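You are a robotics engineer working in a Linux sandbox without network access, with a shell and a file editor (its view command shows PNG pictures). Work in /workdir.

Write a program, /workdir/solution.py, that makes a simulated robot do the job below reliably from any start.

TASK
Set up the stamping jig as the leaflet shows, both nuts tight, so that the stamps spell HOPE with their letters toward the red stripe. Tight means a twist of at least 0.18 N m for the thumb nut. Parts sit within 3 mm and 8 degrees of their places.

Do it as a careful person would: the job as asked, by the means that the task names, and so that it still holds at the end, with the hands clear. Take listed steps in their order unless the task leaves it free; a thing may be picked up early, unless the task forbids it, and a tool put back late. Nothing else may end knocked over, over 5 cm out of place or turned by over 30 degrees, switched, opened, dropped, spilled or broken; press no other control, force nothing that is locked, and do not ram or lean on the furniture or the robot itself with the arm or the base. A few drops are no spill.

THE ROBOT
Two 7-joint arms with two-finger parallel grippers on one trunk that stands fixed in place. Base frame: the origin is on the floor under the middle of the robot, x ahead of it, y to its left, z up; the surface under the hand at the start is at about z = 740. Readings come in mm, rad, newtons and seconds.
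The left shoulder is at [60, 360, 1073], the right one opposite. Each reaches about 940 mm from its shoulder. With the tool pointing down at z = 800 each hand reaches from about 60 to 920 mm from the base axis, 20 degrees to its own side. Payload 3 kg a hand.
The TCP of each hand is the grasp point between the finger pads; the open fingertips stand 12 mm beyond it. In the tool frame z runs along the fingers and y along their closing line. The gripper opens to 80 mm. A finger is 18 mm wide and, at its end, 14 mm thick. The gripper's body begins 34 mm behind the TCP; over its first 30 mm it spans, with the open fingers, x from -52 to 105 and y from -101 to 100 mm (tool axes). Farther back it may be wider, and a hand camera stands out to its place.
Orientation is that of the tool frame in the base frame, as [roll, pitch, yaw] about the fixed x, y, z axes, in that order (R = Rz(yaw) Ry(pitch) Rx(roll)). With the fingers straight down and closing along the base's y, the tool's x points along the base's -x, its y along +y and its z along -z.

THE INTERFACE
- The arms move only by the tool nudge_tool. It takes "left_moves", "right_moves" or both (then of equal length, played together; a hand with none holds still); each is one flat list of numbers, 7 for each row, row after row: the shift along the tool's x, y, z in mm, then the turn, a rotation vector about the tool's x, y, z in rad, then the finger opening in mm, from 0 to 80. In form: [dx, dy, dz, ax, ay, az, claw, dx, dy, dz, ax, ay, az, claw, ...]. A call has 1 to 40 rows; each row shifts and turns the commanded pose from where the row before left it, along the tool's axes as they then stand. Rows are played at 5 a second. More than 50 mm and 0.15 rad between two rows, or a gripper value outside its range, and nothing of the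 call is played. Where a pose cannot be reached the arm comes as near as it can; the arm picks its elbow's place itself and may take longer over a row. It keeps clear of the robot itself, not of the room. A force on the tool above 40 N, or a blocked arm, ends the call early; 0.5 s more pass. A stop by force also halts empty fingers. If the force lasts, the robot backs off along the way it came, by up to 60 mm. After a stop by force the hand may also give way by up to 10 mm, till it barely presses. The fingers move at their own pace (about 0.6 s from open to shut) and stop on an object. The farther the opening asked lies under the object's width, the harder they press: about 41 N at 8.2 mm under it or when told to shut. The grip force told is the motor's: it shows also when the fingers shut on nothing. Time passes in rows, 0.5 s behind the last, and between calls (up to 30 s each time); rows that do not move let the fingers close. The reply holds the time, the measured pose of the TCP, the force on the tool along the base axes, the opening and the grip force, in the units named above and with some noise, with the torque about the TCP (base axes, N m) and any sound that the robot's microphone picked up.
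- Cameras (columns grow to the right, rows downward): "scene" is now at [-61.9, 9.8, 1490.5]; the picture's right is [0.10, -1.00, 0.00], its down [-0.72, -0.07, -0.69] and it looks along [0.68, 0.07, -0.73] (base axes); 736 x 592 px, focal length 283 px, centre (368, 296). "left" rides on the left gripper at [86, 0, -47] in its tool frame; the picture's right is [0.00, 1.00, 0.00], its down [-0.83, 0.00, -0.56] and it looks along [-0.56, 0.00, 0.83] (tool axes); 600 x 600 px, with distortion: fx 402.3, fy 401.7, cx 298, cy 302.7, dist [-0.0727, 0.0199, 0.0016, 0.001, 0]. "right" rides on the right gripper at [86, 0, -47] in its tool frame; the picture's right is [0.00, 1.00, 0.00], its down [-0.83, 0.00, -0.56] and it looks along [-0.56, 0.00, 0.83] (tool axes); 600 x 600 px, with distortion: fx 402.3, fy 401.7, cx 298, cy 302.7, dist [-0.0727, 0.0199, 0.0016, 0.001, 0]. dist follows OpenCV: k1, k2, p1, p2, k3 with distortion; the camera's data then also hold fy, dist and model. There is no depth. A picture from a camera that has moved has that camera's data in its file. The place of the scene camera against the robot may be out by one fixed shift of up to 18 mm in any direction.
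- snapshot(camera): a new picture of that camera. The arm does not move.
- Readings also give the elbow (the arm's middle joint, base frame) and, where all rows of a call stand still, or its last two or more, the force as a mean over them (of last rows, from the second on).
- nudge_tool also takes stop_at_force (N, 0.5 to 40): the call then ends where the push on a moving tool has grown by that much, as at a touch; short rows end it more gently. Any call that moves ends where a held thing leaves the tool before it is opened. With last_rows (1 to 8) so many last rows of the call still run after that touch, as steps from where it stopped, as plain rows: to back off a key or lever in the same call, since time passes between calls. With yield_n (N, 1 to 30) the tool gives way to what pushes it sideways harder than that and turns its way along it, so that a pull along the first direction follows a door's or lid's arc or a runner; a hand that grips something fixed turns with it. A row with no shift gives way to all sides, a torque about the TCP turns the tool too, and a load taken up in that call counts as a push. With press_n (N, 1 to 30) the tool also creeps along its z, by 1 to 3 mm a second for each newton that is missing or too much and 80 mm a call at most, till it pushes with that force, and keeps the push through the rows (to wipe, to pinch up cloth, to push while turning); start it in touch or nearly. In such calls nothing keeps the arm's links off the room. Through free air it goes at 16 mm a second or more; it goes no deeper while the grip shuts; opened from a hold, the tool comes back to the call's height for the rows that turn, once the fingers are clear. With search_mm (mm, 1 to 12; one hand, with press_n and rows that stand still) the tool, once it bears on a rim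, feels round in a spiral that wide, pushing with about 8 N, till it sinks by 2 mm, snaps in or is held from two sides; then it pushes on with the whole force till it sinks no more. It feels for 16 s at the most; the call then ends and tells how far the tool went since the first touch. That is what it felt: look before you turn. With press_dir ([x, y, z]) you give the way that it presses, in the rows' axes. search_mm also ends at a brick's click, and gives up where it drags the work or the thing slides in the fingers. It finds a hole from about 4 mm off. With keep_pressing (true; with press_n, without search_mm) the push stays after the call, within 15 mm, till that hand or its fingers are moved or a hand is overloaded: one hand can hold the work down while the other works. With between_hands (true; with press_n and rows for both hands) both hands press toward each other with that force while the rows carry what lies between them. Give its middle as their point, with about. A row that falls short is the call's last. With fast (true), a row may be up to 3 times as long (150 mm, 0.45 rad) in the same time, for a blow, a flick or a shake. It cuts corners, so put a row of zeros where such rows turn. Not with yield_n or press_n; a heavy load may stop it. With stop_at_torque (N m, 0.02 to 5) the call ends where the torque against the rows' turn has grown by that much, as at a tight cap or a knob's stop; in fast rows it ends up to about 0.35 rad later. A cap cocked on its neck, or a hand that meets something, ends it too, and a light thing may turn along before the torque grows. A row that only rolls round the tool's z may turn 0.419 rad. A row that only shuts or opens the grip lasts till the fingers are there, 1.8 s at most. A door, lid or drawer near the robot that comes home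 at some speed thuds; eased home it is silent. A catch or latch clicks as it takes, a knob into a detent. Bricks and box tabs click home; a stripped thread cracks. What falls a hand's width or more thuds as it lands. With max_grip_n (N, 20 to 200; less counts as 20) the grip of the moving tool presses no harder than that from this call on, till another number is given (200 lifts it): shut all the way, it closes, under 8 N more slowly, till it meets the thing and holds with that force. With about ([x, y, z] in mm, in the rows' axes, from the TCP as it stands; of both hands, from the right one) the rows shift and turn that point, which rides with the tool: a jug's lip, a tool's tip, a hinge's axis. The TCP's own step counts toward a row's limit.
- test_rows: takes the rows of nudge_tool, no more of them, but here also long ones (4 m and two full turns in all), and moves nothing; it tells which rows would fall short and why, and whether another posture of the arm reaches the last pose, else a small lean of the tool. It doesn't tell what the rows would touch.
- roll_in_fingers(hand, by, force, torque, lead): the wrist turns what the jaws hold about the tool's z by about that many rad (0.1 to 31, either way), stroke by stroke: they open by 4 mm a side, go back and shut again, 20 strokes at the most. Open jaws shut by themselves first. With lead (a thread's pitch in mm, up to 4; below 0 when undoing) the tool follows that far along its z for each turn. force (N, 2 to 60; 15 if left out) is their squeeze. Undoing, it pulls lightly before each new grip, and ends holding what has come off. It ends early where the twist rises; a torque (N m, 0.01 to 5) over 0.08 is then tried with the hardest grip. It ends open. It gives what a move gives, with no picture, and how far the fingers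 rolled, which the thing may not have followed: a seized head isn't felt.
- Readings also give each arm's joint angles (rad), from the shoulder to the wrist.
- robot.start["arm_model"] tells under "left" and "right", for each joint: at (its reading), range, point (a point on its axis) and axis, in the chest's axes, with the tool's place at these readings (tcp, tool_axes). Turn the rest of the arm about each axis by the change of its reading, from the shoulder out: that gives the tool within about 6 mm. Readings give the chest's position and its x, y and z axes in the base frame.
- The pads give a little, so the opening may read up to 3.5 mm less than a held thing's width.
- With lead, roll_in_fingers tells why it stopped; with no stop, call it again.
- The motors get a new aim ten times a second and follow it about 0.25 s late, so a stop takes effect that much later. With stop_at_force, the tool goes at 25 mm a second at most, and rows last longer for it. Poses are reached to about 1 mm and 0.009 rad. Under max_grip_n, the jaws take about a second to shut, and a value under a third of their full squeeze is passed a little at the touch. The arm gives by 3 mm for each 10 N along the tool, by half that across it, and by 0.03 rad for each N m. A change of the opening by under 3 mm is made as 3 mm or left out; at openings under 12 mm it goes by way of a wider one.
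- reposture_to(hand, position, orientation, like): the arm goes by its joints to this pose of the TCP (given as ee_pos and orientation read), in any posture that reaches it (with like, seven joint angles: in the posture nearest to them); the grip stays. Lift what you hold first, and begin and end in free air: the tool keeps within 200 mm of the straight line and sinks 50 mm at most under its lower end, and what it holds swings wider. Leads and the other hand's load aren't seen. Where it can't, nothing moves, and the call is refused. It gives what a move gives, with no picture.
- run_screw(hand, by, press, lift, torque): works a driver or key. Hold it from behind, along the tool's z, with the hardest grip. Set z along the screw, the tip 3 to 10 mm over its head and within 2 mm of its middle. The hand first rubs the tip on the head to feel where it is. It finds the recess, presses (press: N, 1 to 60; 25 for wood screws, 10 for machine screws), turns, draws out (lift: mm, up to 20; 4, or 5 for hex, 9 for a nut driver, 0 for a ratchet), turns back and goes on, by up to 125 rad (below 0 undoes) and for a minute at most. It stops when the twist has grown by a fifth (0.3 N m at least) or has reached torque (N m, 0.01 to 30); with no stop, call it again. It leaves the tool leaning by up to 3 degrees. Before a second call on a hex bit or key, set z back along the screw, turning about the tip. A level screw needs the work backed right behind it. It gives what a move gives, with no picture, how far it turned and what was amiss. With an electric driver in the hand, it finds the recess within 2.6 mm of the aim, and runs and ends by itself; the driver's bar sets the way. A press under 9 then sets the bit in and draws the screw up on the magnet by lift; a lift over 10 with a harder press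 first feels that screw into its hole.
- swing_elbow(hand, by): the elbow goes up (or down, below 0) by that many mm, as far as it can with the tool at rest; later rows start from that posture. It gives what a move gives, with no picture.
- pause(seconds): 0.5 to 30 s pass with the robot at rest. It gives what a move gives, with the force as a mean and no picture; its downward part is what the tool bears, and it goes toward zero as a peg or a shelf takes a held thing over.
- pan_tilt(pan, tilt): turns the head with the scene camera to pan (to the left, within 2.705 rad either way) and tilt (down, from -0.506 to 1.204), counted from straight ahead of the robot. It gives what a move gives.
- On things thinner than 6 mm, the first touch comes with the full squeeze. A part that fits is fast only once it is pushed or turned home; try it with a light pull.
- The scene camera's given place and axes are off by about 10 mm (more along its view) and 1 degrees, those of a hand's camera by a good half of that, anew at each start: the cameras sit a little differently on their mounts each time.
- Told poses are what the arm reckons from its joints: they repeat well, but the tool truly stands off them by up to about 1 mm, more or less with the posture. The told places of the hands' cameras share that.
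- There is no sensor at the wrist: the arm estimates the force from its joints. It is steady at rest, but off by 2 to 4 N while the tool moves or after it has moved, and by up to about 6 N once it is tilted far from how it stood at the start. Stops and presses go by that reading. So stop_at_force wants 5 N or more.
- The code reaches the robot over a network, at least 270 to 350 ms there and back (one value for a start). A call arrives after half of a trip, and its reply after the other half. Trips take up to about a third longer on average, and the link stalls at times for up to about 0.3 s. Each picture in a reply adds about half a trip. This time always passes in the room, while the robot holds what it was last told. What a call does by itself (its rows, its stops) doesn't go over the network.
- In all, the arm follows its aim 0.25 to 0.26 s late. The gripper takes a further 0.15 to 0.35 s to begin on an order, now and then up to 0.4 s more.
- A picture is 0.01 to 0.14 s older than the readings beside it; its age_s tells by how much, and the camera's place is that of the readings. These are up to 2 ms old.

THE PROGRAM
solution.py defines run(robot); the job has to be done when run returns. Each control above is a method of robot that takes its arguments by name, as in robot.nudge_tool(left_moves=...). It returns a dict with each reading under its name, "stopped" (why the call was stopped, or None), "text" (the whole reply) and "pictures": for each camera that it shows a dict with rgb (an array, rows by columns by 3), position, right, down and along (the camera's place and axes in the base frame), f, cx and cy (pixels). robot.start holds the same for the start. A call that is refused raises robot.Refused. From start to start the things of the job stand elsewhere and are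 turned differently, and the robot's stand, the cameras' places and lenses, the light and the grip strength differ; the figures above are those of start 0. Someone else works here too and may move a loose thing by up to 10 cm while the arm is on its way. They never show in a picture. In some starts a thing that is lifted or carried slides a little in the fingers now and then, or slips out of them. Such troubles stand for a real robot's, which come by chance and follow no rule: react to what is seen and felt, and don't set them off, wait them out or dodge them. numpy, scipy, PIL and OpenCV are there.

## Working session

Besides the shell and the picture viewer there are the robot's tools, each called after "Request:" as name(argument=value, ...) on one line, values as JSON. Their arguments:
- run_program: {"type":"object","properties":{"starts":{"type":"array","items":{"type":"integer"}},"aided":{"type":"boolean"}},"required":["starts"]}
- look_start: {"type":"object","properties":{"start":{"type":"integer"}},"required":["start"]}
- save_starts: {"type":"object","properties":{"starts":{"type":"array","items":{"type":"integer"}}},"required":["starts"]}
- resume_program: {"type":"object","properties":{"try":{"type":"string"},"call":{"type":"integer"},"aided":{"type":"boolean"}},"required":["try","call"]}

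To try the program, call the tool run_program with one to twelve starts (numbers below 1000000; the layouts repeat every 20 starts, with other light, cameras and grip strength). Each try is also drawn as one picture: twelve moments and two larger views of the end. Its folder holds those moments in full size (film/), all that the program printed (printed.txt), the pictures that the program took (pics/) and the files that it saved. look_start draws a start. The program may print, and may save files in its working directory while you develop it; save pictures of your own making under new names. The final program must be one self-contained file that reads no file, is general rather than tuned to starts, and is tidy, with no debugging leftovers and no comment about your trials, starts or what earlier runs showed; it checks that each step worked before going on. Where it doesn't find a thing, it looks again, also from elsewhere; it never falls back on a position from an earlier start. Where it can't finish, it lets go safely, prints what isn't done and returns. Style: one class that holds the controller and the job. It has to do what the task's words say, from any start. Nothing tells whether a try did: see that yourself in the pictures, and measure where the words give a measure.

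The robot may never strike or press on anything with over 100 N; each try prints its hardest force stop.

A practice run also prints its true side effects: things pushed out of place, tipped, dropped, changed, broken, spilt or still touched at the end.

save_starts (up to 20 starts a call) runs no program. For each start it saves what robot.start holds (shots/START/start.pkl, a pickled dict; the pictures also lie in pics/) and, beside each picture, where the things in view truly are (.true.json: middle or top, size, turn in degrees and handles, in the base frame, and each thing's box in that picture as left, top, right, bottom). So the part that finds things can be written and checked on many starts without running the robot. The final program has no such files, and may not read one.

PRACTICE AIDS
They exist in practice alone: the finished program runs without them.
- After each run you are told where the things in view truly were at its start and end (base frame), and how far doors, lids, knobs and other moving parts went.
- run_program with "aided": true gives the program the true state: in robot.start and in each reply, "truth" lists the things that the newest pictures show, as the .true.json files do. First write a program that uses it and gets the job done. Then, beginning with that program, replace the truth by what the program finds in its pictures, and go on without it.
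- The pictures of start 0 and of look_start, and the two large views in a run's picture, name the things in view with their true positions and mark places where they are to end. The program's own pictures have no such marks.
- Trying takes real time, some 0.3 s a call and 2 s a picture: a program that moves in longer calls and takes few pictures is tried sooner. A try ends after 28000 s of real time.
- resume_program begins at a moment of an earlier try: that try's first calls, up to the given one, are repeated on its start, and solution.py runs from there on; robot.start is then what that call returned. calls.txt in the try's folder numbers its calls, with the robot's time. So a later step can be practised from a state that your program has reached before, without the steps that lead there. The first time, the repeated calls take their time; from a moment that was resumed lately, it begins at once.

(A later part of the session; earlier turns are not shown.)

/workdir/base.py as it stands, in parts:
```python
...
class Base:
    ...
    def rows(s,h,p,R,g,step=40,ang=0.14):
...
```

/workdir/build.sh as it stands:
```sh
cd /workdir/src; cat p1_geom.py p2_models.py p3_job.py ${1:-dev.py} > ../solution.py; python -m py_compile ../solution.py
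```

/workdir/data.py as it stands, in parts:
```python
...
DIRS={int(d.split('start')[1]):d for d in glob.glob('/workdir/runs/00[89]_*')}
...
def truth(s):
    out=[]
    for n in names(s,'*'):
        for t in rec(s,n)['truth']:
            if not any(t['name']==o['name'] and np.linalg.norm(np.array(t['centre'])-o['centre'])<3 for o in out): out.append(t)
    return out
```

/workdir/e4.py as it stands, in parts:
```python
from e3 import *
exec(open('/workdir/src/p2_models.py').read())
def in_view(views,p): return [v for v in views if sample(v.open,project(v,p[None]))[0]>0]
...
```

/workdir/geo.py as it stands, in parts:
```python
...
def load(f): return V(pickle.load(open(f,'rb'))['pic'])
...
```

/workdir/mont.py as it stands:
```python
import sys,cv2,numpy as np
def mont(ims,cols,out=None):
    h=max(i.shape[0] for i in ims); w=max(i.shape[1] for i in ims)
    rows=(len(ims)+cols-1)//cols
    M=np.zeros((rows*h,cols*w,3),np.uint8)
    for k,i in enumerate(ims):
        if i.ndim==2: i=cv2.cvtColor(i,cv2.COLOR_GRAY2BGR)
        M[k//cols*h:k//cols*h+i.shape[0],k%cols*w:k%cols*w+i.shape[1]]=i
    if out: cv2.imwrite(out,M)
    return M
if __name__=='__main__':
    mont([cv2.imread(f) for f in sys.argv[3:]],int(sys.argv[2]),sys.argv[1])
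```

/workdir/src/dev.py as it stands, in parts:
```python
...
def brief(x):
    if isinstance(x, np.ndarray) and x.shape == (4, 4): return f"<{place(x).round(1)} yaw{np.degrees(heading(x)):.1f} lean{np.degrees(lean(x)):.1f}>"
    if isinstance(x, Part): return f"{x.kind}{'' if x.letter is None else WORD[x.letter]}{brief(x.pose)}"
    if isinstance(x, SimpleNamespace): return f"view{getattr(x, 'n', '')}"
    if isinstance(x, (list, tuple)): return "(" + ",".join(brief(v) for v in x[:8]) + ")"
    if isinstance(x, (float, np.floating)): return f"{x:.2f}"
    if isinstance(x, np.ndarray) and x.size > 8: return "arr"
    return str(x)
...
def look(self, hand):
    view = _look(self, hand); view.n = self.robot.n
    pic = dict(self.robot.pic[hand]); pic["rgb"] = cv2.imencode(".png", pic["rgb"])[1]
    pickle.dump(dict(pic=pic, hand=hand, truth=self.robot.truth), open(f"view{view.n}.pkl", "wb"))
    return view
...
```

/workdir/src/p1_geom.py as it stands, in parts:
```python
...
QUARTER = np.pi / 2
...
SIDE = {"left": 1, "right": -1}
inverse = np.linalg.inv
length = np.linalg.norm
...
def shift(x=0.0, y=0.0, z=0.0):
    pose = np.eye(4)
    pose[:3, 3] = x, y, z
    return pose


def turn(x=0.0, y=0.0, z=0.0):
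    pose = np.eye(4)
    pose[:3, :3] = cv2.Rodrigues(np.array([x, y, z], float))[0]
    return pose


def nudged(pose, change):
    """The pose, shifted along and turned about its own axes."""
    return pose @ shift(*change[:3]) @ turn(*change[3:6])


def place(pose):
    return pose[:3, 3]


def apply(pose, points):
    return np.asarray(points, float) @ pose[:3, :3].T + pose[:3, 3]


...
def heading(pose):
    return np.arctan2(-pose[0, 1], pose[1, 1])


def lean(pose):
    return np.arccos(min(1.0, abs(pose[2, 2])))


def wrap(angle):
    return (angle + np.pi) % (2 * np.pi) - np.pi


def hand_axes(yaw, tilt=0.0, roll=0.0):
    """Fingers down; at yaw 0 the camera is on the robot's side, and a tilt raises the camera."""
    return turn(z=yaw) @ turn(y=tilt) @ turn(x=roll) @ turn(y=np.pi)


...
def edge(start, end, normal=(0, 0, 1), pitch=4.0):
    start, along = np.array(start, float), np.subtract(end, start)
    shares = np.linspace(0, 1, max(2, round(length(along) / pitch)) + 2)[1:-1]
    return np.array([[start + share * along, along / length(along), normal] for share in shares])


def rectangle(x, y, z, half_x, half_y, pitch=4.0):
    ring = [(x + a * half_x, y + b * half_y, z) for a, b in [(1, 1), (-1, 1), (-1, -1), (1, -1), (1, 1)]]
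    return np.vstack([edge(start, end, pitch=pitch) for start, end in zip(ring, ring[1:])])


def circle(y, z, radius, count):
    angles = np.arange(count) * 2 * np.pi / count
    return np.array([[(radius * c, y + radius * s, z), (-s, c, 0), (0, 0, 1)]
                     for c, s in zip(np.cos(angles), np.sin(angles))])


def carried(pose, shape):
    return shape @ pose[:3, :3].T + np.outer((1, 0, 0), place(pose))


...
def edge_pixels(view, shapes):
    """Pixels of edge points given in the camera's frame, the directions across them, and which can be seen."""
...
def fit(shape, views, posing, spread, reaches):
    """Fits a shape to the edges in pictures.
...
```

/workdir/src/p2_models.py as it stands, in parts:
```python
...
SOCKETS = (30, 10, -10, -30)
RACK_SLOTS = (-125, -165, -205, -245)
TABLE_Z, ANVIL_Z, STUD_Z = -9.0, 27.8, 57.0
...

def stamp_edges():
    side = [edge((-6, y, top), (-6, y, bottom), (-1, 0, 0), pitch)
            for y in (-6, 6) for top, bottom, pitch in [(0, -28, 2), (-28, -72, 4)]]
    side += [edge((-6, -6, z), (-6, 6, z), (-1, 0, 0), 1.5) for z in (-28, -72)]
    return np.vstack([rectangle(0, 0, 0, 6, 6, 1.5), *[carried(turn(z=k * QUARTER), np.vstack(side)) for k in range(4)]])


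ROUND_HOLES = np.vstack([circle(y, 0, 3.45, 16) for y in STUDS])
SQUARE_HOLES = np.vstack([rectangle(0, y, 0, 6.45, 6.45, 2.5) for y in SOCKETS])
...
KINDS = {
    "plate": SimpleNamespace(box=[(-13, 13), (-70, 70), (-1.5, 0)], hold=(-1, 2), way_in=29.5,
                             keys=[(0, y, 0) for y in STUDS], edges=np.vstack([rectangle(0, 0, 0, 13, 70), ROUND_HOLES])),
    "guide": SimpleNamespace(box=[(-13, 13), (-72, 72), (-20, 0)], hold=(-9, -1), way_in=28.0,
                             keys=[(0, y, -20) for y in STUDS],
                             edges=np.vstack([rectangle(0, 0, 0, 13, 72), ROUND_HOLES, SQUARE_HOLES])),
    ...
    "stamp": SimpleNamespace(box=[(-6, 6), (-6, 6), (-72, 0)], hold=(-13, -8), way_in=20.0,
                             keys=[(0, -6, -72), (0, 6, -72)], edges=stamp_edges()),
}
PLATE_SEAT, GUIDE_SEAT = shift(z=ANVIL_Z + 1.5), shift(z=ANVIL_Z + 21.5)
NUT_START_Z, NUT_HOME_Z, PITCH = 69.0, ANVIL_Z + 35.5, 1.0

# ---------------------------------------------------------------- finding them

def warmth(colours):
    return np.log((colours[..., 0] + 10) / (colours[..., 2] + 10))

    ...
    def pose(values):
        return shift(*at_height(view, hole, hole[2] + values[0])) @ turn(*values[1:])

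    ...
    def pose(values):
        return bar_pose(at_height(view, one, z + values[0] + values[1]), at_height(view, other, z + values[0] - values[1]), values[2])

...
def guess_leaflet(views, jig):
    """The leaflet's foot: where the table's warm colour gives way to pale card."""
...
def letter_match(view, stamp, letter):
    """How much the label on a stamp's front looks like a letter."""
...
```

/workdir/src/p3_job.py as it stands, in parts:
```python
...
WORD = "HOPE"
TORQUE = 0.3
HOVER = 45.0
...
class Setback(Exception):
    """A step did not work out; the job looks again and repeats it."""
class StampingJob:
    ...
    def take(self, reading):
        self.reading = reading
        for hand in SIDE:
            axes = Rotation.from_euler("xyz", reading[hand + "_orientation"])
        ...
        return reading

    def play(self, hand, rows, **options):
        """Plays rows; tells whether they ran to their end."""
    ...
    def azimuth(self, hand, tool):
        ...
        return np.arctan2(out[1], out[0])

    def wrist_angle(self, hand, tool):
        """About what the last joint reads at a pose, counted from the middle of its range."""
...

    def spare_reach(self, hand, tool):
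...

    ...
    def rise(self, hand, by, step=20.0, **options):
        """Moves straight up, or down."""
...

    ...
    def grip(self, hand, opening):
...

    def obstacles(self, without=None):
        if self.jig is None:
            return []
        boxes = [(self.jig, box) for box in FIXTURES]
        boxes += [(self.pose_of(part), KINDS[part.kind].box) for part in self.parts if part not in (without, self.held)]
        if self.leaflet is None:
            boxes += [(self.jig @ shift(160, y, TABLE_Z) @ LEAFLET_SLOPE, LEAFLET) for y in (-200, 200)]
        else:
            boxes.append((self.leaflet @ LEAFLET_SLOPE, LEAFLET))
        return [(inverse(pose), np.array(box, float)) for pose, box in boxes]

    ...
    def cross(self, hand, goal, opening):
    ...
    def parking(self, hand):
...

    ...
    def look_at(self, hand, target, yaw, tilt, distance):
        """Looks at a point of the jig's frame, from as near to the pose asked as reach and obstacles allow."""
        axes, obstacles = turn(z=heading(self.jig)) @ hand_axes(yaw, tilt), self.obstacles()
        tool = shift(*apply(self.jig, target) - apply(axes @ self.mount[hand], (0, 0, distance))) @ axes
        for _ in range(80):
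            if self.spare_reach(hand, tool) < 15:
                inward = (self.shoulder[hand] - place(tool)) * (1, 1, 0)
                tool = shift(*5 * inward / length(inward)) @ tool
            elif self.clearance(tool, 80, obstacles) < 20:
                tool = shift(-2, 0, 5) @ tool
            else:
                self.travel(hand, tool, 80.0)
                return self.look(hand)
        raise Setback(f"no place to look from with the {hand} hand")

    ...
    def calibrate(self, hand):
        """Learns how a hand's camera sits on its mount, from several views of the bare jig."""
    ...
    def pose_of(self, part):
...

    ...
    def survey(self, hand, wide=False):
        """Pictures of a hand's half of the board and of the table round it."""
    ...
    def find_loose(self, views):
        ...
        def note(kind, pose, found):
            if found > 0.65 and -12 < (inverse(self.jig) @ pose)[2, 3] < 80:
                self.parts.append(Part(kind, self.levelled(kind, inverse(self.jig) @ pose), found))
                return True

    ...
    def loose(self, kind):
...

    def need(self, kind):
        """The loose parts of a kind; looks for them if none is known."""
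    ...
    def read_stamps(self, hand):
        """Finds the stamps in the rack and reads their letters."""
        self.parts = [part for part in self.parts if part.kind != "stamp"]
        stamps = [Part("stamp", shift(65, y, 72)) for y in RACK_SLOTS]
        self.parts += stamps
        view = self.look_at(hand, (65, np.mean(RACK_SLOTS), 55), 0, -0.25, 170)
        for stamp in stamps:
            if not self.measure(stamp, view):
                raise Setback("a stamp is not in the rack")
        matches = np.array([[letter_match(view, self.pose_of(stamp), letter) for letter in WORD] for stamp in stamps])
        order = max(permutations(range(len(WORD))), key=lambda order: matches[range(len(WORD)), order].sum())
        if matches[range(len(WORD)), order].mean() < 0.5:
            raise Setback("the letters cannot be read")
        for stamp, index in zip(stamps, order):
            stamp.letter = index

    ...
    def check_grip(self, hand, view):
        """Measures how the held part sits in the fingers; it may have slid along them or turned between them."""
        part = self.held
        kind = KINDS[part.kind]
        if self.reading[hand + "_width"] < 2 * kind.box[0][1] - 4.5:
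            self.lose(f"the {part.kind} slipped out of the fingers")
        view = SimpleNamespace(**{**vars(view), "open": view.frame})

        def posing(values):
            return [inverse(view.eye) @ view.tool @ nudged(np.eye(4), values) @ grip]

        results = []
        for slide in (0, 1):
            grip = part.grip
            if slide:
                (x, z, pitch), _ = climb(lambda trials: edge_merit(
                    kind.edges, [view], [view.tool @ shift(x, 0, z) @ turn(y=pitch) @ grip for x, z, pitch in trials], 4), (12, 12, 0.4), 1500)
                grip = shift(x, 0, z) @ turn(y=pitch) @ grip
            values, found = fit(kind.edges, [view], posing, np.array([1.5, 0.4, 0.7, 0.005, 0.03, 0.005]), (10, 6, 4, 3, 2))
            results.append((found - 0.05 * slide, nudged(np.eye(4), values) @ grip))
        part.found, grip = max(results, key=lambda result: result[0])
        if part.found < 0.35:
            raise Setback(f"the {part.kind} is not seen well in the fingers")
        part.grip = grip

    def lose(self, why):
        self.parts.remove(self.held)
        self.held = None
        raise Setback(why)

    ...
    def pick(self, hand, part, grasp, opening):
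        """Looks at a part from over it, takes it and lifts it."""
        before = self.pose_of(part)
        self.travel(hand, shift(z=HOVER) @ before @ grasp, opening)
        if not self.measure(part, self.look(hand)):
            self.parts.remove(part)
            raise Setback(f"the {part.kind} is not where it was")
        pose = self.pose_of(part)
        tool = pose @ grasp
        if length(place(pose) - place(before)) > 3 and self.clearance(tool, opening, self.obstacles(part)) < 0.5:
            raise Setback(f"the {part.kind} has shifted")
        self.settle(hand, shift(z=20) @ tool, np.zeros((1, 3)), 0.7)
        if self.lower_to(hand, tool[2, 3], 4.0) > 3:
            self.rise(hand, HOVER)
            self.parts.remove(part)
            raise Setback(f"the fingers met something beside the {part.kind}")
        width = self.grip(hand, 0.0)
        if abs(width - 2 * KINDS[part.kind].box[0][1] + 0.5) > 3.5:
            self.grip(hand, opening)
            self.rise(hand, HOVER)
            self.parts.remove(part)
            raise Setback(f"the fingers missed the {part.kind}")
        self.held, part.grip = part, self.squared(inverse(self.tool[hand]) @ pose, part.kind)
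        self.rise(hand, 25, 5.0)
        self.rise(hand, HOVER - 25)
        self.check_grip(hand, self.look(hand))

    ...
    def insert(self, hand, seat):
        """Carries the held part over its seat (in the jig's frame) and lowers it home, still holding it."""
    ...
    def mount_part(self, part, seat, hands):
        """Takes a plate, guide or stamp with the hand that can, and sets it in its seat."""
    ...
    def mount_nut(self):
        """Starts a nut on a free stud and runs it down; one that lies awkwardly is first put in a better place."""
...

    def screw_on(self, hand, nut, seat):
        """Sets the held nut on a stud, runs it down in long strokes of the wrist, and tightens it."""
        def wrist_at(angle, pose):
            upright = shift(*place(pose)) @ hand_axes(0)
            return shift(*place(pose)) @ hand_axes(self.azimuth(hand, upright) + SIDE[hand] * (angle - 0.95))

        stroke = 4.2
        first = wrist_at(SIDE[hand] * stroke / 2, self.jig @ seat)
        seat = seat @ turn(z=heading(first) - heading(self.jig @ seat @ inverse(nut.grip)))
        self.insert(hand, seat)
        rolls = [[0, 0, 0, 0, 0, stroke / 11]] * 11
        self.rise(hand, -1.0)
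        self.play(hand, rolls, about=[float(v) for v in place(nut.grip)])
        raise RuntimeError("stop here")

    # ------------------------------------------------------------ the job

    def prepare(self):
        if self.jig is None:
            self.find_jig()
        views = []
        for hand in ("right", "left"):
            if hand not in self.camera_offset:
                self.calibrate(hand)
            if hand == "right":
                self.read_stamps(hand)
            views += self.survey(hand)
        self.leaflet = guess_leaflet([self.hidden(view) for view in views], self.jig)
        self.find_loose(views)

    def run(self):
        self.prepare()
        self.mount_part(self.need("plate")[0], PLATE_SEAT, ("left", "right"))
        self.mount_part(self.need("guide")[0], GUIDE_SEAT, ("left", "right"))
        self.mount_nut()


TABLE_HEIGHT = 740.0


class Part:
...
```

```bash
cd /workdir && python - <<'E'
import re
p='src/p3_job.py'; s=open(p).read()
s=s.replace('''        axes, obstacles = turn(z=heading(self.jig)) @ hand_axes(yaw, tilt), self.obstacles()
        tool = shift(*apply(self.jig, target) - apply(axes @ self.mount[hand], (0, 0, distance))) @ axes
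        for _ in range(80):
            if self.spare_reach(hand, tool) < 15:
''','''        axes, obstacles = turn(z=heading(self.jig)) @ hand_axes(yaw, tilt), self.obstacles()
        target = shift(*apply(self.jig, target))
        tool = target @ shift(*-apply(axes @ self.mount[hand], (0, 0, distance))) @ axes
        for _ in range(80):
            wrist = self.wrist_angle(hand, tool)
            if abs(wrist) > 2.4:
                tool = target @ turn(z=-0.1 * SIDE[hand] * np.sign(wrist)) @ inverse(target) @ tool
            elif self.spare_reach(hand, tool) < 15:
''')
s=s.replace('Part(kind, self.levelled','new_part(kind, self.levelled').replace('Part("stamp"','new_part("stamp"')
s=s.replace('self.parts.remove(self.held)','self.forget(self.held)').replace('self.parts.remove(part)','self.forget(part)')
s=s.replace('if part not in (without, self.held)]','if part is not without and part is not self.held]')
s=s.replace('''    def lose(self, why):''','''    def forget(self, part):
        self.parts = [other for other in self.parts if other is not part]

    def lose(self, why):''')
s=s[:s.index('    def screw_on(')]+'''    def screw_on(self, hand, nut, seat):
        """Sets the held nut on a stud, runs it down and tightens it."""
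        seat = seat @ turn(z=-SIDE[hand] * QUARTER - heading(seat @ inverse(nut.grip)))
        self.insert(hand, seat)
        self.play(hand, [[0, 0, 0, 0, 0, 0.2]] * 12, press_n=4, about=[float(v) for v in place(nut.grip)])
        self.check_grip(hand, self.look(hand))
        before = self.tool[hand][2, 3]
        fast = not self.rise(hand, 5, 1.0, stop_at_force=6)
        log("FAST", fast, self.tool[hand][2, 3] - before)
        self.check_grip(hand, self.look(hand))
        if not fast:
            raise Setback("the nut has not caught the thread")
        self.rise(hand, before - self.tool[hand][2, 3])
        self.held, nut.pose, nut.seated = None, seat, True
        for _ in range(6):
            reply = self.take(self.robot.roll_in_fingers(hand=hand, by=31, torque=TORQUE, lead=PITCH))
            self.look(hand)
            log("TRUTH", [(t["centre"], t["yaw"], t["tilt"]) for t in self.robot.truth if "nut" in t["name"]])
            if reply["stopped"]:
                break
        nut.pose = shift(0, seat[1, 3], NUT_HOME_Z)
        self.grip(hand, 45.0)
        self.rise(hand, HOVER)

    def mount_stamp(self, stamp):
        seat = shift(0, SOCKETS[stamp.letter], ANVIL_Z + 73.5)
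        self.mount_part(stamp, seat, ("right", "left"))

    # ------------------------------------------------------------ the job

    def prepare(self):
        if self.jig is None:
            self.find_jig()
        views = []
        for hand in ("right", "left"):
            if hand not in self.camera_offset:
                self.calibrate(hand)
            if hand == "right":
                self.read_stamps(hand)
            views += self.survey(hand)
        self.leaflet = guess_leaflet([self.hidden(view) for view in views], self.jig)
        self.find_loose(views)

    def run(self):
        self.prepare()
        self.mount_part(self.need("plate")[0], PLATE_SEAT, ("left", "right"))
        self.mount_part(self.need("guide")[0], GUIDE_SEAT, ("left", "right"))
        self.mount_nut()
        self.mount_nut()
        for stamp in sorted(self.loose("stamp"), key=lambda stamp: stamp.letter):
            self.mount_stamp(stamp)
        self.cross("right", self.parking("right"), 80.0)


TABLE_HEIGHT = 740.0
'''
open(p,'w').write(s)
p='src/p2_models.py'; s=open(p).read()
s=s.replace('''

# ---------------------------------------------------------------- finding them
''','''

def new_part(kind, pose, found=0.0):
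    return SimpleNamespace(kind=kind, pose=pose, found=found, seated=False, grip=None, letter=None)


# ---------------------------------------------------------------- finding them
''')
open(p,'w').write(s)
p='src/dev.py'; s=open(p).read()
s=s.replace('isinstance(x, Part)','hasattr(x, "kind")')
open(p,'w').write(s)
E
sh build.sh
cat > mock.py <<'E'
"""Kinematic stand-in for the robot with perfect perception: checks the planning only."""
import sys, os, pickle, json, glob, numpy as np, runpy
os.makedirs('/tmp/mock', exist_ok=True); os.chdir('/tmp/mock')
src = ''.join(open(f'/workdir/src/{n}.py').read() for n in ('p1_geom', 'p2_models', 'p3_job'))
exec(compile(src, 'job', 'exec'))
open('/tmp/mock/job', 'w').write(src)
def log(*a): pass
LAY = pickle.load(open('/workdir/layouts.pkl', 'rb'))
class Mock:
    class Refused(Exception): pass
    def __init__(s, n):
        s.start = pickle.load(open(f'/workdir/shots/{n}/start.pkl', 'rb')); s.t = 0; s.n = 0
        s.pose = {h: shift(*s.start[h + '_ee_pos']) @ turn(*Rotation.from_euler('xyz', s.start[h + '_orientation']).as_rotvec()) for h in SIDE}
        s.w = dict(left=80., right=80.); s.q7 = {h: s.start[h + '_joint angles'][6] for h in SIDE}; s.job = None; s.worst = 99
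    def read(s, **k):
        out = dict(stopped=None, text='', time_s=s.t, **k)
        for h in SIDE:
            out[h + '_ee_pos'] = place(s.pose[h]).tolist(); out[h + '_orientation'] = Rotation.from_matrix(s.pose[h][:3, :3]).as_euler('xyz').tolist()
            out[h + '_width'] = s.w[h]; out[h + '_joint angles'] = [0] * 6 + [s.q7[h]]
        return out
    def nudge_tool(s, left_moves=None, right_moves=None, **o):
        h = 'left' if left_moves else 'right'; rows = np.reshape(left_moves or right_moves, (-1, 7)); assert 1 <= len(rows) <= 40
        for r in rows:
            assert length(r[:3]) <= 50 and (length(r[3:6]) <= 0.15 or (length(r[3:5]) == 0 and abs(r[5]) <= .419)) and 0 <= r[6] <= 80, r
            s.pose[h] = nudged(s.pose[h], r); s.t += .2
            q = SIDE[h] * (heading(s.pose[h]) - s.job.azimuth(h, s.pose[h])) + .15; s.q7[h] += wrap(q - s.q7[h])
            assert -3.65 < s.q7[h] < 2.08, ('q7', h, s.q7[h])
            s.worst = min(s.worst, s.job.spare_reach(h, s.pose[h]))
            s.w[h] = r[6] if r[6] > 0 else s.width
        s.t += .9; s.n += 1
        out = s.read()
        if 'stop_at_force' in o and rows[0][2] < 0: out['stopped'] = 'force'
        return out
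    def roll_in_fingers(s, **k): s.t += 150; out = s.read(); out['stopped'] = 'the twist at the wrist rose to the torque asked for'; return out
    def pause(s, **k): return s.read()
def make(n, lay=None):
    lay = lay or LAY[n]; robot = Mock(n); robot.truth = []
    class J(StampingJob):
        def look(s, hand): robot.t += .4; return SimpleNamespace(tool=s.tool[hand])
        def find_jig(s): s.jig = lay['jig']
        def hidden(s, view, but=None): return view
        def follow_jig(s, view): pass
        def measure(s, part, view): return True
        def check_grip(s, hand, view): pass
        def find_loose(s, views):
            if not getattr(s, 'once', 0): s.parts += [new_part(k, p.copy(), 1) for k, p in lay['parts']]; s.once = 1
        def pick(s, hand, part, grasp, opening):
            robot.width = 2 * KINDS[part.kind].box[0][1]
            s.said.append(f"{part.kind[0]}{hand[0].upper()}" + (f"(yaw{np.degrees(heading(s.pose_of(part) @ grasp)):.0f},lean{np.degrees(lean(s.pose_of(part) @ grasp)):.0f},o{opening:.0f})" if abs(lean(grasp)) > .02 or part.kind == 'nut' else ''))
            return StampingJob.pick(s, hand, part, grasp, opening)
    g = globals()
    g['guess_jig'] = lambda *a: lay['jig']; g['hand_eye'] = lambda *a: (np.eye(4), lay['jig'], 1); g['guess_leaflet'] = lambda *a: lay['leaflet']
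    g['letter_match'] = lambda view, pose, letter: float(letter == dict(zip(RACK_SLOTS, 'OEHP'))[round((inverse(lay['jig']) @ pose)[1, 3])])
    job = J(robot); robot.job = job; job.said = []
    return job, robot
if __name__ == '__main__':
    import traceback, time
    for n in map(int, sys.argv[1:]) if sys.argv[1:] else sorted(LAY):
        job, robot = make(n); t0 = time.time(); res = 'ok'
        try: job.run()
        except Setback as e: res = 'SETBACK ' + str(e) + ' ' + '>'.join(f.name for f in traceback.extract_tb(e.__traceback__)[2:])
        print(n, res, f't{robot.t:.0f} calls{robot.n} spare{robot.worst:.0f} cpu{time.time() - t0:.0f}', ' '.join(job.said), flush=True)
E
python - <<'E'
import json,glob
t=json.load(open(glob.glob('/workdir/shots/4/pics/*scene*.true.json')[0])); print(str(t)[:700])
import sys; sys.path.insert(0,'/workdir'); print(open('/workdir/data.py').read())
E
```

```text
{'time_s': 0.0, 'things': [{'name': 'brass name plate', 'centre': [612.0, 240.0, 760.0], 'size': [140.0, 26.0, 2.0], 'yaw': -90.0, 'tilt': 0, 'foot_top_z': [759.0, 760.0], 'box': [296, 309, 337, 316]}, {'name': 'stamp guide', 'centre': [682.0, 240.0, 759.0], 'size': [144.0, 26.0, 20.0], 'yaw': -90.0, 'tilt': 0, 'foot_top_z': [749.0, 769.0], 'box': [299, 294, 340, 304]}, {'name': 'blue letter stamp', 'centre': [702.0, -155.0, 785.0], 'size': [12.0, 12.0, 72.0], 'yaw': -90.0, 'tilt': 0, 'foot_top_z': [749.0, 821.0], 'box': [426, 284, 432, 297]}, {'name': 'yellow letter stamp', 'centre': [702.0, -75.0, 785.0], 'size': [12.0, 12.0, 72.0], 'yaw': -90.0, 'tilt': 0, 'foot_top_z': [749.0, 821.0], 'b
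import pickle,glob,cv2,numpy as np,os
from mont import mont
DIRS={int(d.split('start')[1]):d for d in glob.glob('/workdir/runs/00[89]_*')}
def rec(s,name): return pickle.load(open(f'{DIRS[s]}/{name}.pkl','rb'))
def names(s,pat): return sorted(os.path.basename(f)[:-4] for f in glob.glob(f'{DIRS[s]}/{pat}.pkl'))
def truth(s):
    out=[]
    for n in names(s,'*'):
        for t in rec(s,n)['truth']:
            if not any(t['name']==o['name'] and np.linalg.norm(np.array(t['centre'])-o['centre'])<3 for o in out): out.append(t)
    return out
```

```bash
cd /workdir && cat > mklay.py <<'E'
import pickle, numpy as np
from data import *
exec(open('src/p1_geom.py').read())
LAY={}
for s in sorted(DIRS):
    T=truth(s); g=lambda n:[t for t in T if n in t['name']]
    j=[t for t in T if t['name']=='stamping jig'][0]; jig=shift(j['centre'][0],j['centre'][1],749)
    L=g('leaflet')[0]; yaw=np.radians(L['yaw']+90)
    leaf=shift(L['centre'][0],L['centre'][1],740)@turn(z=yaw)@shift(-L['size'][1]/2+4.5)
    parts=[]
    for t in g('plate')+g('guide')+g('nut'):
        k=t['name'].split()[-1]; c=np.array(t['centre'])-place(jig); tilt=np.radians(t['tilt'])
        if k=='nut':
            out=np.array([np.sign(c[0]-30)*(abs(c[0]-30)>108), np.sign(c[1])*(abs(c[1])>278),0.]); 
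            R=turn(*np.cross((0,0,1),out)/max(1,length(out))*tilt)
            parts.append((k,shift(*c)@R@shift(z=7)))
            if t['tilt']: print(s,'nut',c,t['tilt'],'leaflet x',(inverse(leaf)@jig@shift(*c))[:2,3].round())
        else:
            parts.append((k,shift(*c)@turn(z=np.radians(t['yaw']+90))@shift(z=t['size'][2]/2)))
            if t['tilt'] or (k=='guide' and abs(c[0]-45)>3): print(s,k,c,t['yaw'],t['tilt'])
    LAY[s]=dict(jig=jig,leaflet=leaf,parts=parts)
    assert len(parts)==4,(s,len(parts))
pickle.dump(LAY,open('layouts.pkl','wb'))
E
python mklay.py && timeout 560 python mock.py
```

```text
0 guide [-67.  50.  10.] -88.0 0
4 nut [ 148. -154.    2.] 43 leaflet x [-76. -82.]
4 nut [ 149. -268.    0.] 19 leaflet x [ -89. -195.]
8 nut [ 150. -190.    0.] 18 leaflet x [ -70. -182.]
10 nut [ 150. -196.    0.] 18 leaflet x [ -19. -282.]
12 guide [-72.  69.  10.] -88.0 0
12 nut [ 151. -243.    0.] 16 leaflet x [ -74. -225.]
13 guide [-91. 138.   8.] 71.0 11
14 nut [ -50. -290.    0.] 17 leaflet x [-254. -306.]
15 nut [-90. -20.   0.] 17 leaflet x [-278.   10.]
16 nut [ -89. -205.    1.] 39 leaflet x [-280. -289.]
19 nut [ -91. -235.    1.] 35 leaflet x [-320. -254.]
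0 SETBACK the plate does not go in mount_part>insert t209 calls69 spare18 cpu1 pL
2 SETBACK the plate does not go in mount_part>insert t207 calls69 spare17 cpu1 pL
3 SETBACK the plate does not go in mount_part>insert t208 calls69 spare18 cpu1 pL
4 SETBACK the plate does not go in mount_part>insert t209 calls69 spare18 cpu0 pL
8 SETBACK the plate does not go in mount_part>insert t210 calls69 spare15 cpu0 pL
9 SETBACK the plate does not go in mount_part>insert t208 calls69 spare18 cpu0 pL
10 SETBACK the plate does not go in mount_part>insert t209 calls69 spare17 cpu0 pL
11 SETBACK the plate does not go in mount_part>insert t209 calls69 spare15 cpu0 pL
12 SETBACK the plate does not go in mount_part>insert t209 calls69 spare15 cpu0 pL
13 SETBACK the guide does not go in mount_part>insert t232 calls81 spare17 cpu3 pL gL
14 SETBACK the plate does not go in mount_part>insert t208 calls69 spare18 cpu0 pL
15 SETBACK the plate does not go in mount_part>insert t207 calls69 spare18 cpu0 pL
16 SETBACK the plate does not go in mount_part>insert t208 calls69 spare18 cpu0 pL
17 SETBACK the plate does not go in mount_part>insert t209 calls69 spare21 cpu0 pL
18 SETBACK the nut does not go in mount_nut>screw_on>insert t228 calls95 spare10 cpu4 pL(yaw-90,lean5,o40) gL nR(yaw90,lean0,o40)
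19 SETBACK the plate does not go in mount_part>insert t209 calls69 spare19 cpu0 pL
```

```bash
cd /workdir && python - <<'E'
s=open('mock.py').read()
s=s.replace("""        out = s.read()
        if 'stop_at_force' in o and rows[0][2] < 0: out['stopped'] = 'force'
""","""        if 'stop_at_force' in o and s.job.held: s.pose[h] = shift(z=2.4) @ s.pose[h]
        out = s.read()
        if 'stop_at_force' in o and s.job.held: out['stopped'] = 'force'
""")
open('mock.py','w').write(s)
E
timeout 560 python mock.py
```

```text
0 ok t616 calls127 spare14 cpu8 pL gL(yaw-88,lean7,o32) nR(yaw126,lean0,o40) nR(yaw72,lean0,o40) sR sR sR sR
2 ok t616 calls127 spare11 cpu4 pL gL nR(yaw-30,lean0,o40) nR(yaw90,lean0,o40) sR sR sR sR
3 ok t614 calls127 spare14 cpu5 pL gL nR(yaw90,lean0,o40) nR(yaw48,lean0,o40) sR sR sR sR
4 ok t684 calls153 spare14 cpu14 pL gL nR(yaw-174,lean18,o32) nR(yaw160,lean0,o40) nR(yaw14,lean13,o37) nR(yaw30,lean0,o40) sR sR sR sR
8 SETBACK no nut can be reached mount_nut t323 calls62 spare15 cpu5 pL gL nR(yaw33,lean0,o40)
9 SETBACK no nut can be reached mount_nut t323 calls62 spare18 cpu8 pL gL nR(yaw154,lean0,o40)
10 ok t647 calls140 spare15 cpu7 pL gL nR(yaw43,lean0,o40) nR(yaw-179,lean7,o39) nR(yaw90,lean0,o40) sR sR sR sR
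11 ok t633 calls131 spare-2 cpu12 pL gL nR(yaw90,lean0,o40) nL(yaw22,lean0,o40) sR(yaw90,lean24,o26) sR(yaw90,lean15,o18) sR(yaw90,lean11,o26) sR(yaw90,lean6,o26)
12 ok t666 calls143 spare-1 cpu11 pL gL(yaw-88,lean11,o40) nR(yaw-161,lean0,o40) nR(yaw175,lean14,o40) nL(yaw-90,lean0,o40) sR(yaw90,lean2,o26) sR sR sR
13 ok t619 calls127 spare17 cpu6 pL gL nR(yaw-165,lean0,o40) nR(yaw90,lean0,o40) sR sR sR sR
14 ok t641 calls140 spare9 cpu8 pL gL nR(yaw13,lean0,o40) nR(yaw98,lean18,o40) nR(yaw90,lean0,o40) sR sR sR sR
15 ok t675 calls153 spare9 cpu23 pL gL nR(yaw-12,lean17,o39) nR(yaw90,lean0,o40) nR(yaw-179,lean10,o40) nR(yaw90,lean0,o40) sR sR sR sR
16 ok t650 calls140 spare9 cpu7 pL gL nR(yaw-1,lean0,o40) nR(yaw-178,lean37,o35) nR(yaw90,lean0,o40) sR sR sR sR
17 ok t646 calls140 spare19 cpu14 pL gL nR(yaw79,lean0,o40) nR(yaw-179,lean13,o39) nR(yaw90,lean0,o40) sR sR sR sR
18 ok t644 calls140 spare10 cpu7 pL(yaw-90,lean5,o40) gL nR(yaw90,lean0,o40) nR(yaw140,lean11,o38) nR(yaw90,lean0,o40) sR sR sR sR
19 ok t646 calls140 spare15 cpu8 pL gL nR(yaw52,lean0,o40) nR(yaw175,lean35,o35) nR(yaw90,lean0,o40) sR sR sR sR
```

Request:
run_program(starts=[1,3,13,16], aided=true)

```text
start 1: the program ran to its end; ended at 36 s after 15 calls; force stops 0; side effects: none; picture: runs/011_start1/film.png
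truly, at the start (base frame, mm): brass name plate middle [562.0, 240.0, 760.0], turned -90.0 degrees; stamp guide middle [632.0, 240.0, 759.0], turned -90.0 degrees; blue letter stamp middle [652.0, -155.0, 785.0], turned -90.0 degrees; yellow letter stamp middle [652.0, -75.0, 785.0], turned -90.0 degrees; green letter stamp middle [652.0, -195.0, 785.0], turned -90.0 degrees; orange letter stamp middle [652.0, -115.0, 785.0], turned -90.0 degrees; thumb nut middle [696.0, -147.0, 756.0], turned 71.0 degrees; thumb nut middle [599.0, -166.0, 756.0], turned 28.0 degrees; stamping jig middle [587.0, 50.0, 777.0], turned -90.0 degrees; stamping jig leaflet middle [862.0, 46.0, 873.0], turned -89.0 degrees; brown job board middle [617.0, 50.0, 755.0], turned -90.0 degrees
truly, at the end (base frame, mm): brass name plate middle [562.0, 240.0, 760.0], turned -90.0 degrees; stamp guide middle [632.0, 240.0, 759.0], turned -90.0 degrees; blue letter stamp middle [652.0, -155.0, 785.0], turned -90.0 degrees; yellow letter stamp middle [652.0, -75.0, 785.0], turned -90.0 degrees; green letter stamp middle [652.0, -195.0, 785.0], turned -90.0 degrees; orange letter stamp middle [652.0, -115.0, 785.0], turned -90.0 degrees; thumb nut middle [696.0, -147.0, 756.0], turned 71.0 degrees; thumb nut middle [599.0, -166.0, 756.0], turned 28.0 degrees; brown job board middle [617.0, 50.0, 755.0], turned -90.0 degrees; stamping jig middle [587.0, 50.0, 777.0], turned -90.0 degrees; stamping jig leaflet middle [862.0, 46.0, 873.0], turned -89.0 degrees
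EXC Setback('a stamp is not in the rack')

start 3: the program ran to its end; ended at 34 s after 15 calls; force stops 0; side effects: none; picture: runs/011_start3/film.png
truly, at the start (base frame, mm): brass name plate middle [612.0, 240.0, 760.0], turned -90.0 degrees; stamp guide middle [682.0, 240.0, 759.0], turned -90.0 degrees; blue letter stamp middle [702.0, -155.0, 785.0], turned -90.0 degrees; yellow letter stamp middle [702.0, -75.0, 785.0], turned -90.0 degrees; green letter stamp middle [702.0, -195.0, 785.0], turned -90.0 degrees; orange letter stamp middle [702.0, -115.0, 785.0], turned -90.0 degrees; thumb nut middle [560.0, 175.0, 756.0], turned -107.0 degrees; thumb nut middle [595.0, -137.0, 756.0], turned -144.0 degrees; stamping jig middle [637.0, 50.0, 777.0], turned -90.0 degrees; brown job board middle [667.0, 50.0, 755.0], turned -90.0 degrees
truly, at the end (base frame, mm): brass name plate middle [612.0, 240.0, 760.0], turned -90.0 degrees; stamp guide middle [682.0, 240.0, 759.0], turned -90.0 degrees; blue letter stamp middle [702.0, -155.0, 785.0], turned -90.0 degrees; yellow letter stamp middle [702.0, -75.0, 785.0], turned -90.0 degrees; green letter stamp middle [702.0, -195.0, 785.0], turned -90.0 degrees; orange letter stamp middle [702.0, -115.0, 785.0], turned -90.0 degrees; thumb nut middle [560.0, 175.0, 756.0], turned -107.0 degrees; thumb nut middle [595.0, -137.0, 756.0], turned -144.0 degrees; brown job board middle [667.0, 50.0, 755.0], turned -90.0 degrees; stamping jig middle [637.0, 50.0, 777.0], turned -90.0 degrees; stamping jig leaflet middle [914.0, 103.0, 873.0], turned -90.0 degrees
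EXC Setback('a stamp is not in the rack')

start 13: the program ran to its end; ended at 35 s after 15 calls; force stops 0; side effects: none; picture: runs/011_start13/film.png
truly, at the start (base frame, mm): brass name plate middle [662.0, 240.0, 760.0], turned -90.0 degrees; stamp guide middle [596.0, 188.0, 757.0], turned 71.0 degrees; blue letter stamp middle [752.0, -155.0, 785.0], turned -90.0 degrees; yellow letter stamp middle [752.0, -75.0, 785.0], turned -90.0 degrees; green letter stamp middle [752.0, -195.0, 785.0], turned -90.0 degrees; orange letter stamp middle [752.0, -115.0, 785.0], turned -90.0 degrees; thumb nut middle [710.0, -197.0, 756.0], turned 95.0 degrees; thumb nut middle [608.0, -181.0, 756.0], turned -17.0 degrees; pendant box middle [572.0, -560.0, 749.0], turned -86.0 degrees; wax tin middle [662.0, -560.0, 748.0], turned -90.0 degrees; teal mailer left inner wall middle [482.0, -586.0, 741.0], turned to -0.0 degrees (shut 90.0, open 0.0); stamping jig middle [687.0, 50.0, 777.0], turned -90.0 degrees; teal mailer left wall top middle [482.0, -615.0, 741.0], turned to -0.0 degrees (shut 90.0, open 0.0); brown job board middle [717.0, 50.0, 755.0], turned -90.0 degrees; teal mailer left outer wall middle [482.0, -645.0, 741.0], turned to -0.0 degrees (shut 90.0, open 0.0); teal mailer left back ear middle [559.0, -653.0, 741.0], turned to 0.0 degrees (shut 90.0, open 0.0)
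truly, at the end (base frame, mm): brass name plate middle [662.0, 240.0, 760.0], turned -90.0 degrees; stamp guide middle [596.0, 188.0, 757.0], turned 71.0 degrees; blue letter stamp middle [752.0, -155.0, 785.0], turned -90.0 degrees; yellow letter stamp middle [752.0, -75.0, 785.0], turned -90.0 degrees; green letter stamp middle [752.0, -195.0, 785.0], turned -90.0 degrees; orange letter stamp middle [752.0, -115.0, 785.0], turned -90.0 degrees; thumb nut middle [710.0, -197.0, 756.0], turned 95.0 degrees; thumb nut middle [608.0, -181.0, 756.0], turned -17.0 degrees; brown job board middle [717.0, 50.0, 755.0], turned -90.0 degrees; stamping jig middle [687.0, 50.0, 777.0], turned -90.0 degrees; stamping jig leaflet middle [994.0, 165.0, 873.0], turned -89.0 degrees
truly, parts that move: teal mailer left inner wall turns from 90 (shut) to 0 (open) degrees: -0 at the start, -0 to -0 on the way, -0 at the end; teal mailer left wall top turns from 90 (shut) to 0 (open) degrees: -0 at the start, -0 to -0 on the way, -0 at the end; teal mailer left outer wall turns from 90 (shut) to 0 (open) degrees: -0 at the start, -0 to -0 on the way, -0 at the end; teal mailer left back ear turns from 90 (shut) to 0 (open) degrees: 0 at the start, 0 to 0 on the way, 0 at the end; teal mailer left front ear turns from 90 (shut) to 0 (open) degrees: -0 at the start, -0 to -0 on the way, -0 at the end
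EXC Setback('a stamp is not in the rack')

start 16: the program ran to its end; ended at 34 s after 15 calls; force stops 0; side effects: none; picture: runs/011_start16/film.png
truly, at the start (base frame, mm): brass name plate middle [562.0, 290.0, 760.0], turned -90.0 degrees; stamp guide middle [631.0, 275.0, 759.0], turned 97.0 degrees; blue letter stamp middle [652.0, -105.0, 785.0], turned -90.0 degrees; yellow letter stamp middle [652.0, -25.0, 785.0], turned -90.0 degrees; green letter stamp middle [652.0, -145.0, 785.0], turned -90.0 degrees; orange letter stamp middle [652.0, -65.0, 785.0], turned -90.0 degrees; thumb nut middle [697.0, -53.0, 756.0], turned -145.0 degrees; thumb nut middle [498.0, -105.0, 750.0], turned -105.0 degrees; stamping jig middle [587.0, 100.0, 777.0], turned -90.0 degrees; brown job board middle [617.0, 100.0, 755.0], turned -90.0 degrees; wax tin middle [562.0, -510.0, 748.0], turned -90.0 degrees; pendant box middle [472.0, -510.0, 749.0], turned -86.0 degrees
truly, at the end (base frame, mm): brass name plate middle [562.0, 290.0, 760.0], turned -90.0 degrees; stamp guide middle [631.0, 275.0, 759.0], turned 97.0 degrees; blue letter stamp middle [652.0, -105.0, 785.0], turned -90.0 degrees; yellow letter stamp middle [652.0, -25.0, 785.0], turned -90.0 degrees; green letter stamp middle [652.0, -145.0, 785.0], turned -90.0 degrees; orange letter stamp middle [652.0, -65.0, 785.0], turned -90.0 degrees; thumb nut middle [697.0, -53.0, 756.0], turned -145.0 degrees; thumb nut middle [498.0, -105.0, 750.0], turned -105.0 degrees; brown job board middle [617.0, 100.0, 755.0], turned -90.0 degrees; stamping jig middle [587.0, 100.0, 777.0], turned -90.0 degrees; stamping jig leaflet middle [880.0, 171.0, 873.0], turned -92.0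 degrees
EXC Setback('a stamp is not in the rack')
```

```bash
cd /workdir && cat > rp.py <<'E'
import pickle, glob, os, re, sys
exec(compile(''.join(open(f'/workdir/src/{n}.py').read() for n in ('p1_geom', 'p2_models', 'p3_job')), 'job', 'exec'))
np.set_printoptions(suppress=True, precision=2, linewidth=200)
def log(*a): pass
def rd(d): return glob.glob(f'/workdir/runs/{d}')[0] if '/' not in d else d
def states(d, name='*'): return sorted(glob.glob(f'{rd(d)}/state*_{name}.pkl'), key=lambda f: (int(re.search(r'state(\d+)', f)[1]), os.path.getmtime(f)))
def load(f):
    job = StampingJob.__new__(StampingJob); vars(job).update(pickle.load(open(f, 'rb'))); job.dir = os.path.dirname(f); job.n = int(re.search(r'state(\d+)', f)[1]); return job
def getview(job, n=None):
    n = n or job.n
    v = pickle.load(open(f'{job.dir}/view{n}.pkl', 'rb')); pic = v['pic']; pic['rgb'] = cv2.imdecode(pic['rgb'], 1)
    job.robot = SimpleNamespace(snapshot=lambda camera: dict(pictures={camera: pic}))
    if 'reading' in v: job.reading = v['reading']
    view = job.look(v['hand']); view.truth = v['truth']; view.hand = v['hand']; view.rgb = pic['rgb']; view.n = n
    return view
def draw(view, shapes=(), scale=2, crop=None, mask=True):
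    im = cv2.resize(view.rgb[..., ::-1], None, fx=scale, fy=scale, interpolation=cv2.INTER_CUBIC)
    if mask:
        cs, _ = cv2.findContours(cv2.resize(view.open, None, fx=scale, fy=scale, interpolation=cv2.INTER_NEAREST), cv2.RETR_LIST, cv2.CHAIN_APPROX_SIMPLE); cv2.drawContours(im, cs, -1, (255, 0, 255), 1)
    allp = []
    for (shape, pose), col in zip(shapes, [(0, 255, 0), (0, 0, 255), (255, 255, 0), (0, 255, 255)] * 9):
        px, ac, seen = edge_pixels(view, carried(inverse(view.eye) @ pose, shape))
        for p in px[seen]: cv2.circle(im, tuple(((p + .5) * scale - .5).round().astype(int)), 1, col, -1); allp.append(p)
    if crop and allp:
        lo = np.maximum(np.min(allp, 0) - crop, 0) * scale; hi = (np.max(allp, 0) + crop) * scale; im = im[int(lo[1]):int(hi[1]), int(lo[0]):int(hi[0])]
    return im
def sheet(ims, path, cols=3, size=500):
    out = []
    for im in ims:
        k = size / max(im.shape[:2]); im = cv2.resize(im, None, fx=k, fy=k, interpolation=cv2.INTER_AREA); c = np.zeros((size, size, 3), np.uint8); c[:im.shape[0], :im.shape[1]] = im[:size, :size]; out.append(c)
    out += [0 * out[0]] * (-len(out) % cols)
    cv2.imwrite(path, np.vstack([np.hstack(out[i:i + cols]) for i in range(0, len(out), cols)]))
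E
sed -i 's/pickle.dump(dict(pic=pic, hand=hand, truth=self.robot.truth)/pickle.dump(dict(pic=pic, hand=hand, truth=self.robot.truth, reading={k: v for k, v in self.reading.items() if k != "pictures"})/' src/dev.py
cat > t5.py <<'E'
from rp import *
ims=[]
for d in ['011_start1','011_start3']:
    job=load(states(d,'measure')[0]); v=getview(job)
    ims.append(draw(v,[(KINDS['stamp'].edges,job.pose_of(p)) for p in job.parts],crop=20))
    print(job.jig[:3,3], job.camera_offset['right'][:3,3])
sheet(ims,'v/a.png',2,800)
E
python t5.py
```

```text
[586.58  50.54 747.94] [-1.62  2.09 -5.22]
[636.43  51.03 749.14] [ 1.93  1.57 -4.18]
```

View /workdir/v/a.png

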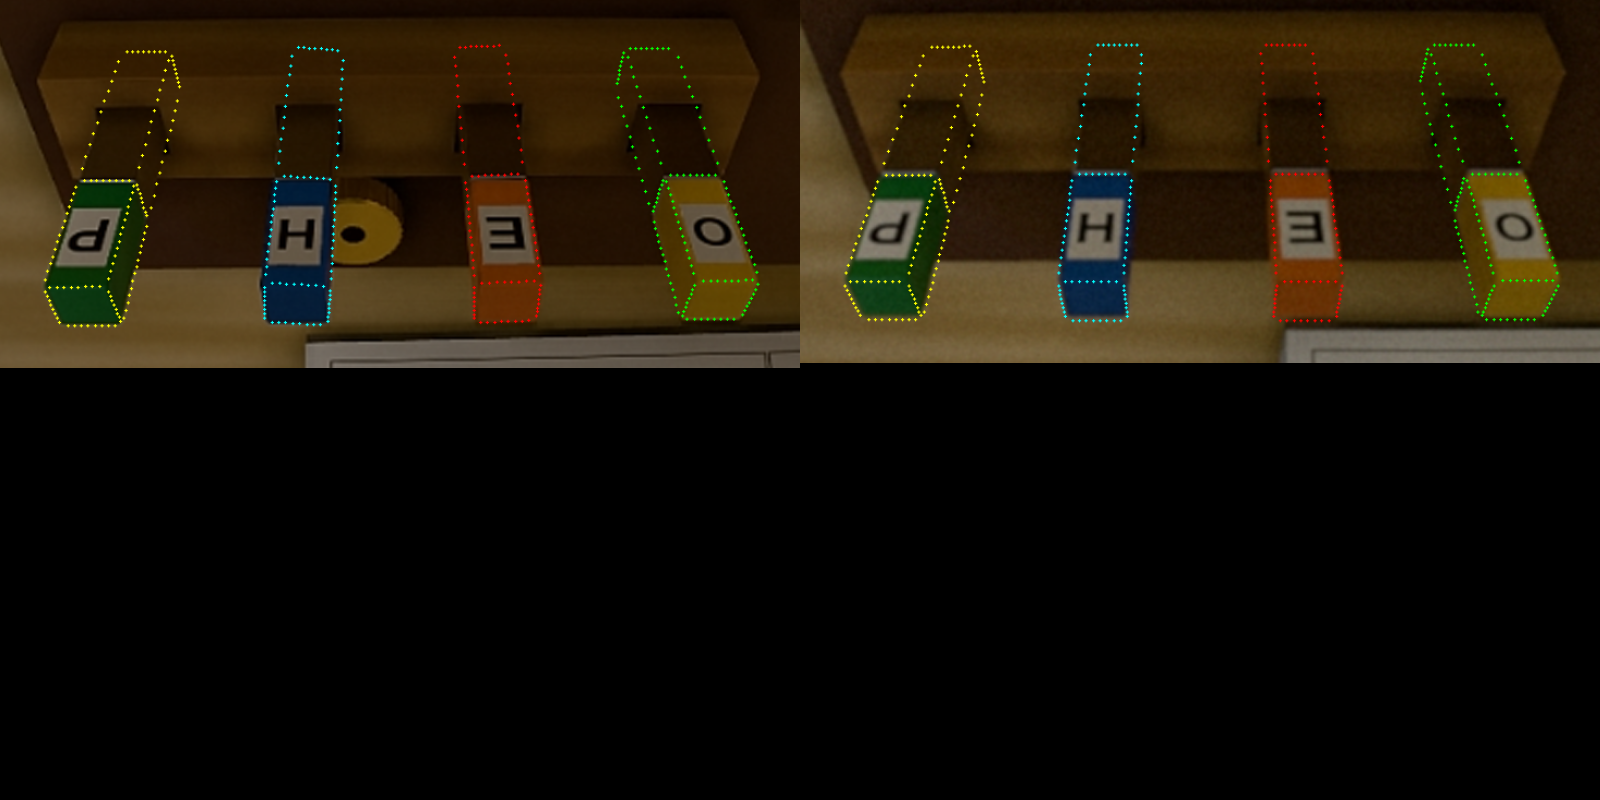

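```bash
cd /workdir && python - <<'E'
p='src/p2_models.py'; s=open(p).read()
a=s.index('def stamp_edges'); b=s.index('ROUND_HOLES =')
s=s[:a]+'''def square_bar(top, bottom, pitch):
    """The long edges and the lower end of a stretch of a stamp."""
    side = np.vstack([*[edge((-6, y, top), (-6, y, bottom), (-1, 0, 0), pitch) for y in (-6, 6)],
                      edge((-6, -6, bottom), (-6, 6, bottom), (-1, 0, 0), 1.5)])
    return np.vstack([carried(turn(z=k * QUARTER), side) for k in range(4)])


STAMP_HEAD = np.vstack([rectangle(0, 0, 0, 6, 6, 1.5), square_bar(0, -28, 2)])
STAMP_SHANK = square_bar(-28, -72, 4)
'''+s[b:]
s=s.replace('edges=stamp_edges()','edges=STAMP_HEAD')
open(p,'w').write(s)
p='src/p3_job.py'; s=open(p).read()
s=s.replace('''        view = SimpleNamespace(**{**vars(view), "open": view.frame})
''','''        view = SimpleNamespace(**{**vars(view), "open": view.frame})
        edges = np.vstack([kind.edges, STAMP_SHANK]) if part.kind == "stamp" else kind.edges
''').replace('''                    kind.edges, [view], [view.tool''','''                    edges, [view], [view.tool''').replace('fit(kind.edges, [view], posing','fit(edges, [view], posing')
open(p,'w').write(s)
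E
cat > t5.py <<'E'
from rp import *
for d in ['011_start1','011_start3','011_start13','011_start16']:
    job=load(states(d,'measure')[0]); v=getview(job)
    print([job.measure(p,v) for p in job.parts],[ (place(p.pose).round(1).tolist(), round(np.degrees(heading(p.pose)),1), round(lean(p.pose),2)) for p in job.parts])
    print(np.array([[letter_match(v, job.pose_of(p), l) for l in WORD] for p in job.parts]).ravel())
E
python t5.py; sh build.sh
```

```text
[np.True_, np.True_, np.True_, np.True_] [([66.1, -124.2, 70.8], np.float64(-0.2), np.float64(0.0)), ([63.8, -165.6, 72.5], np.float64(3.7), np.float64(0.0)), ([64.9, -204.6, 71.8], np.float64(-6.0), np.float64(0.0)), ([65.0, -245.5, 71.7], np.float64(3.4), np.float64(0.0))]
[0.46 0.8  0.47 0.15 0.55 0.5  0.73 0.87 0.96 0.44 0.64 0.3  0.63 0.47 0.95 0.55]
[np.True_, np.True_, np.True_, np.True_] [([65.0, -124.6, 71.4], np.float64(0.5), np.float64(0.0)), ([63.9, -165.3, 72.1], np.float64(2.1), np.float64(0.0)), ([63.7, -204.5, 72.2], np.float64(-1.5), np.float64(0.0)), ([64.0, -245.0, 71.8], np.float64(2.4), np.float64(0.0))]
[0.45 0.81 0.5  0.13 0.52 0.5  0.69 0.89 0.95 0.41 0.64 0.28 0.62 0.49 0.94 0.52]
[np.True_, np.True_, np.True_, np.True_] [([65.0, -124.9, 71.7], np.float64(1.3), np.float64(0.0)), ([64.7, -165.5, 71.9], np.float64(5.4), np.float64(0.0)), ([64.1, -204.9, 72.3], np.float64(2.3), np.float64(0.0)), ([64.7, -245.5, 71.8], np.float64(2.6), np.float64(0.0))]
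[0.5  0.83 0.5  0.15 0.5  0.42 0.7  0.87 0.96 0.42 0.61 0.28 0.66 0.49 0.95 0.54]
[np.True_, np.True_, np.True_, np.True_] [([65.4, -124.6, 71.5], np.float64(0.6), np.float64(0.0)), ([64.8, -165.5, 72.0], np.float64(5.1), np.float64(0.0)), ([65.6, -204.9, 71.8], np.float64(0.0), np.float64(0.0)), ([64.6, -245.5, 71.8], np.float64(4.0), np.float64(0.0))]
[0.45 0.81 0.51 0.13 0.51 0.46 0.7  0.88 0.95 0.39 0.63 0.28 0.64 0.43 0.94 0.52]
```

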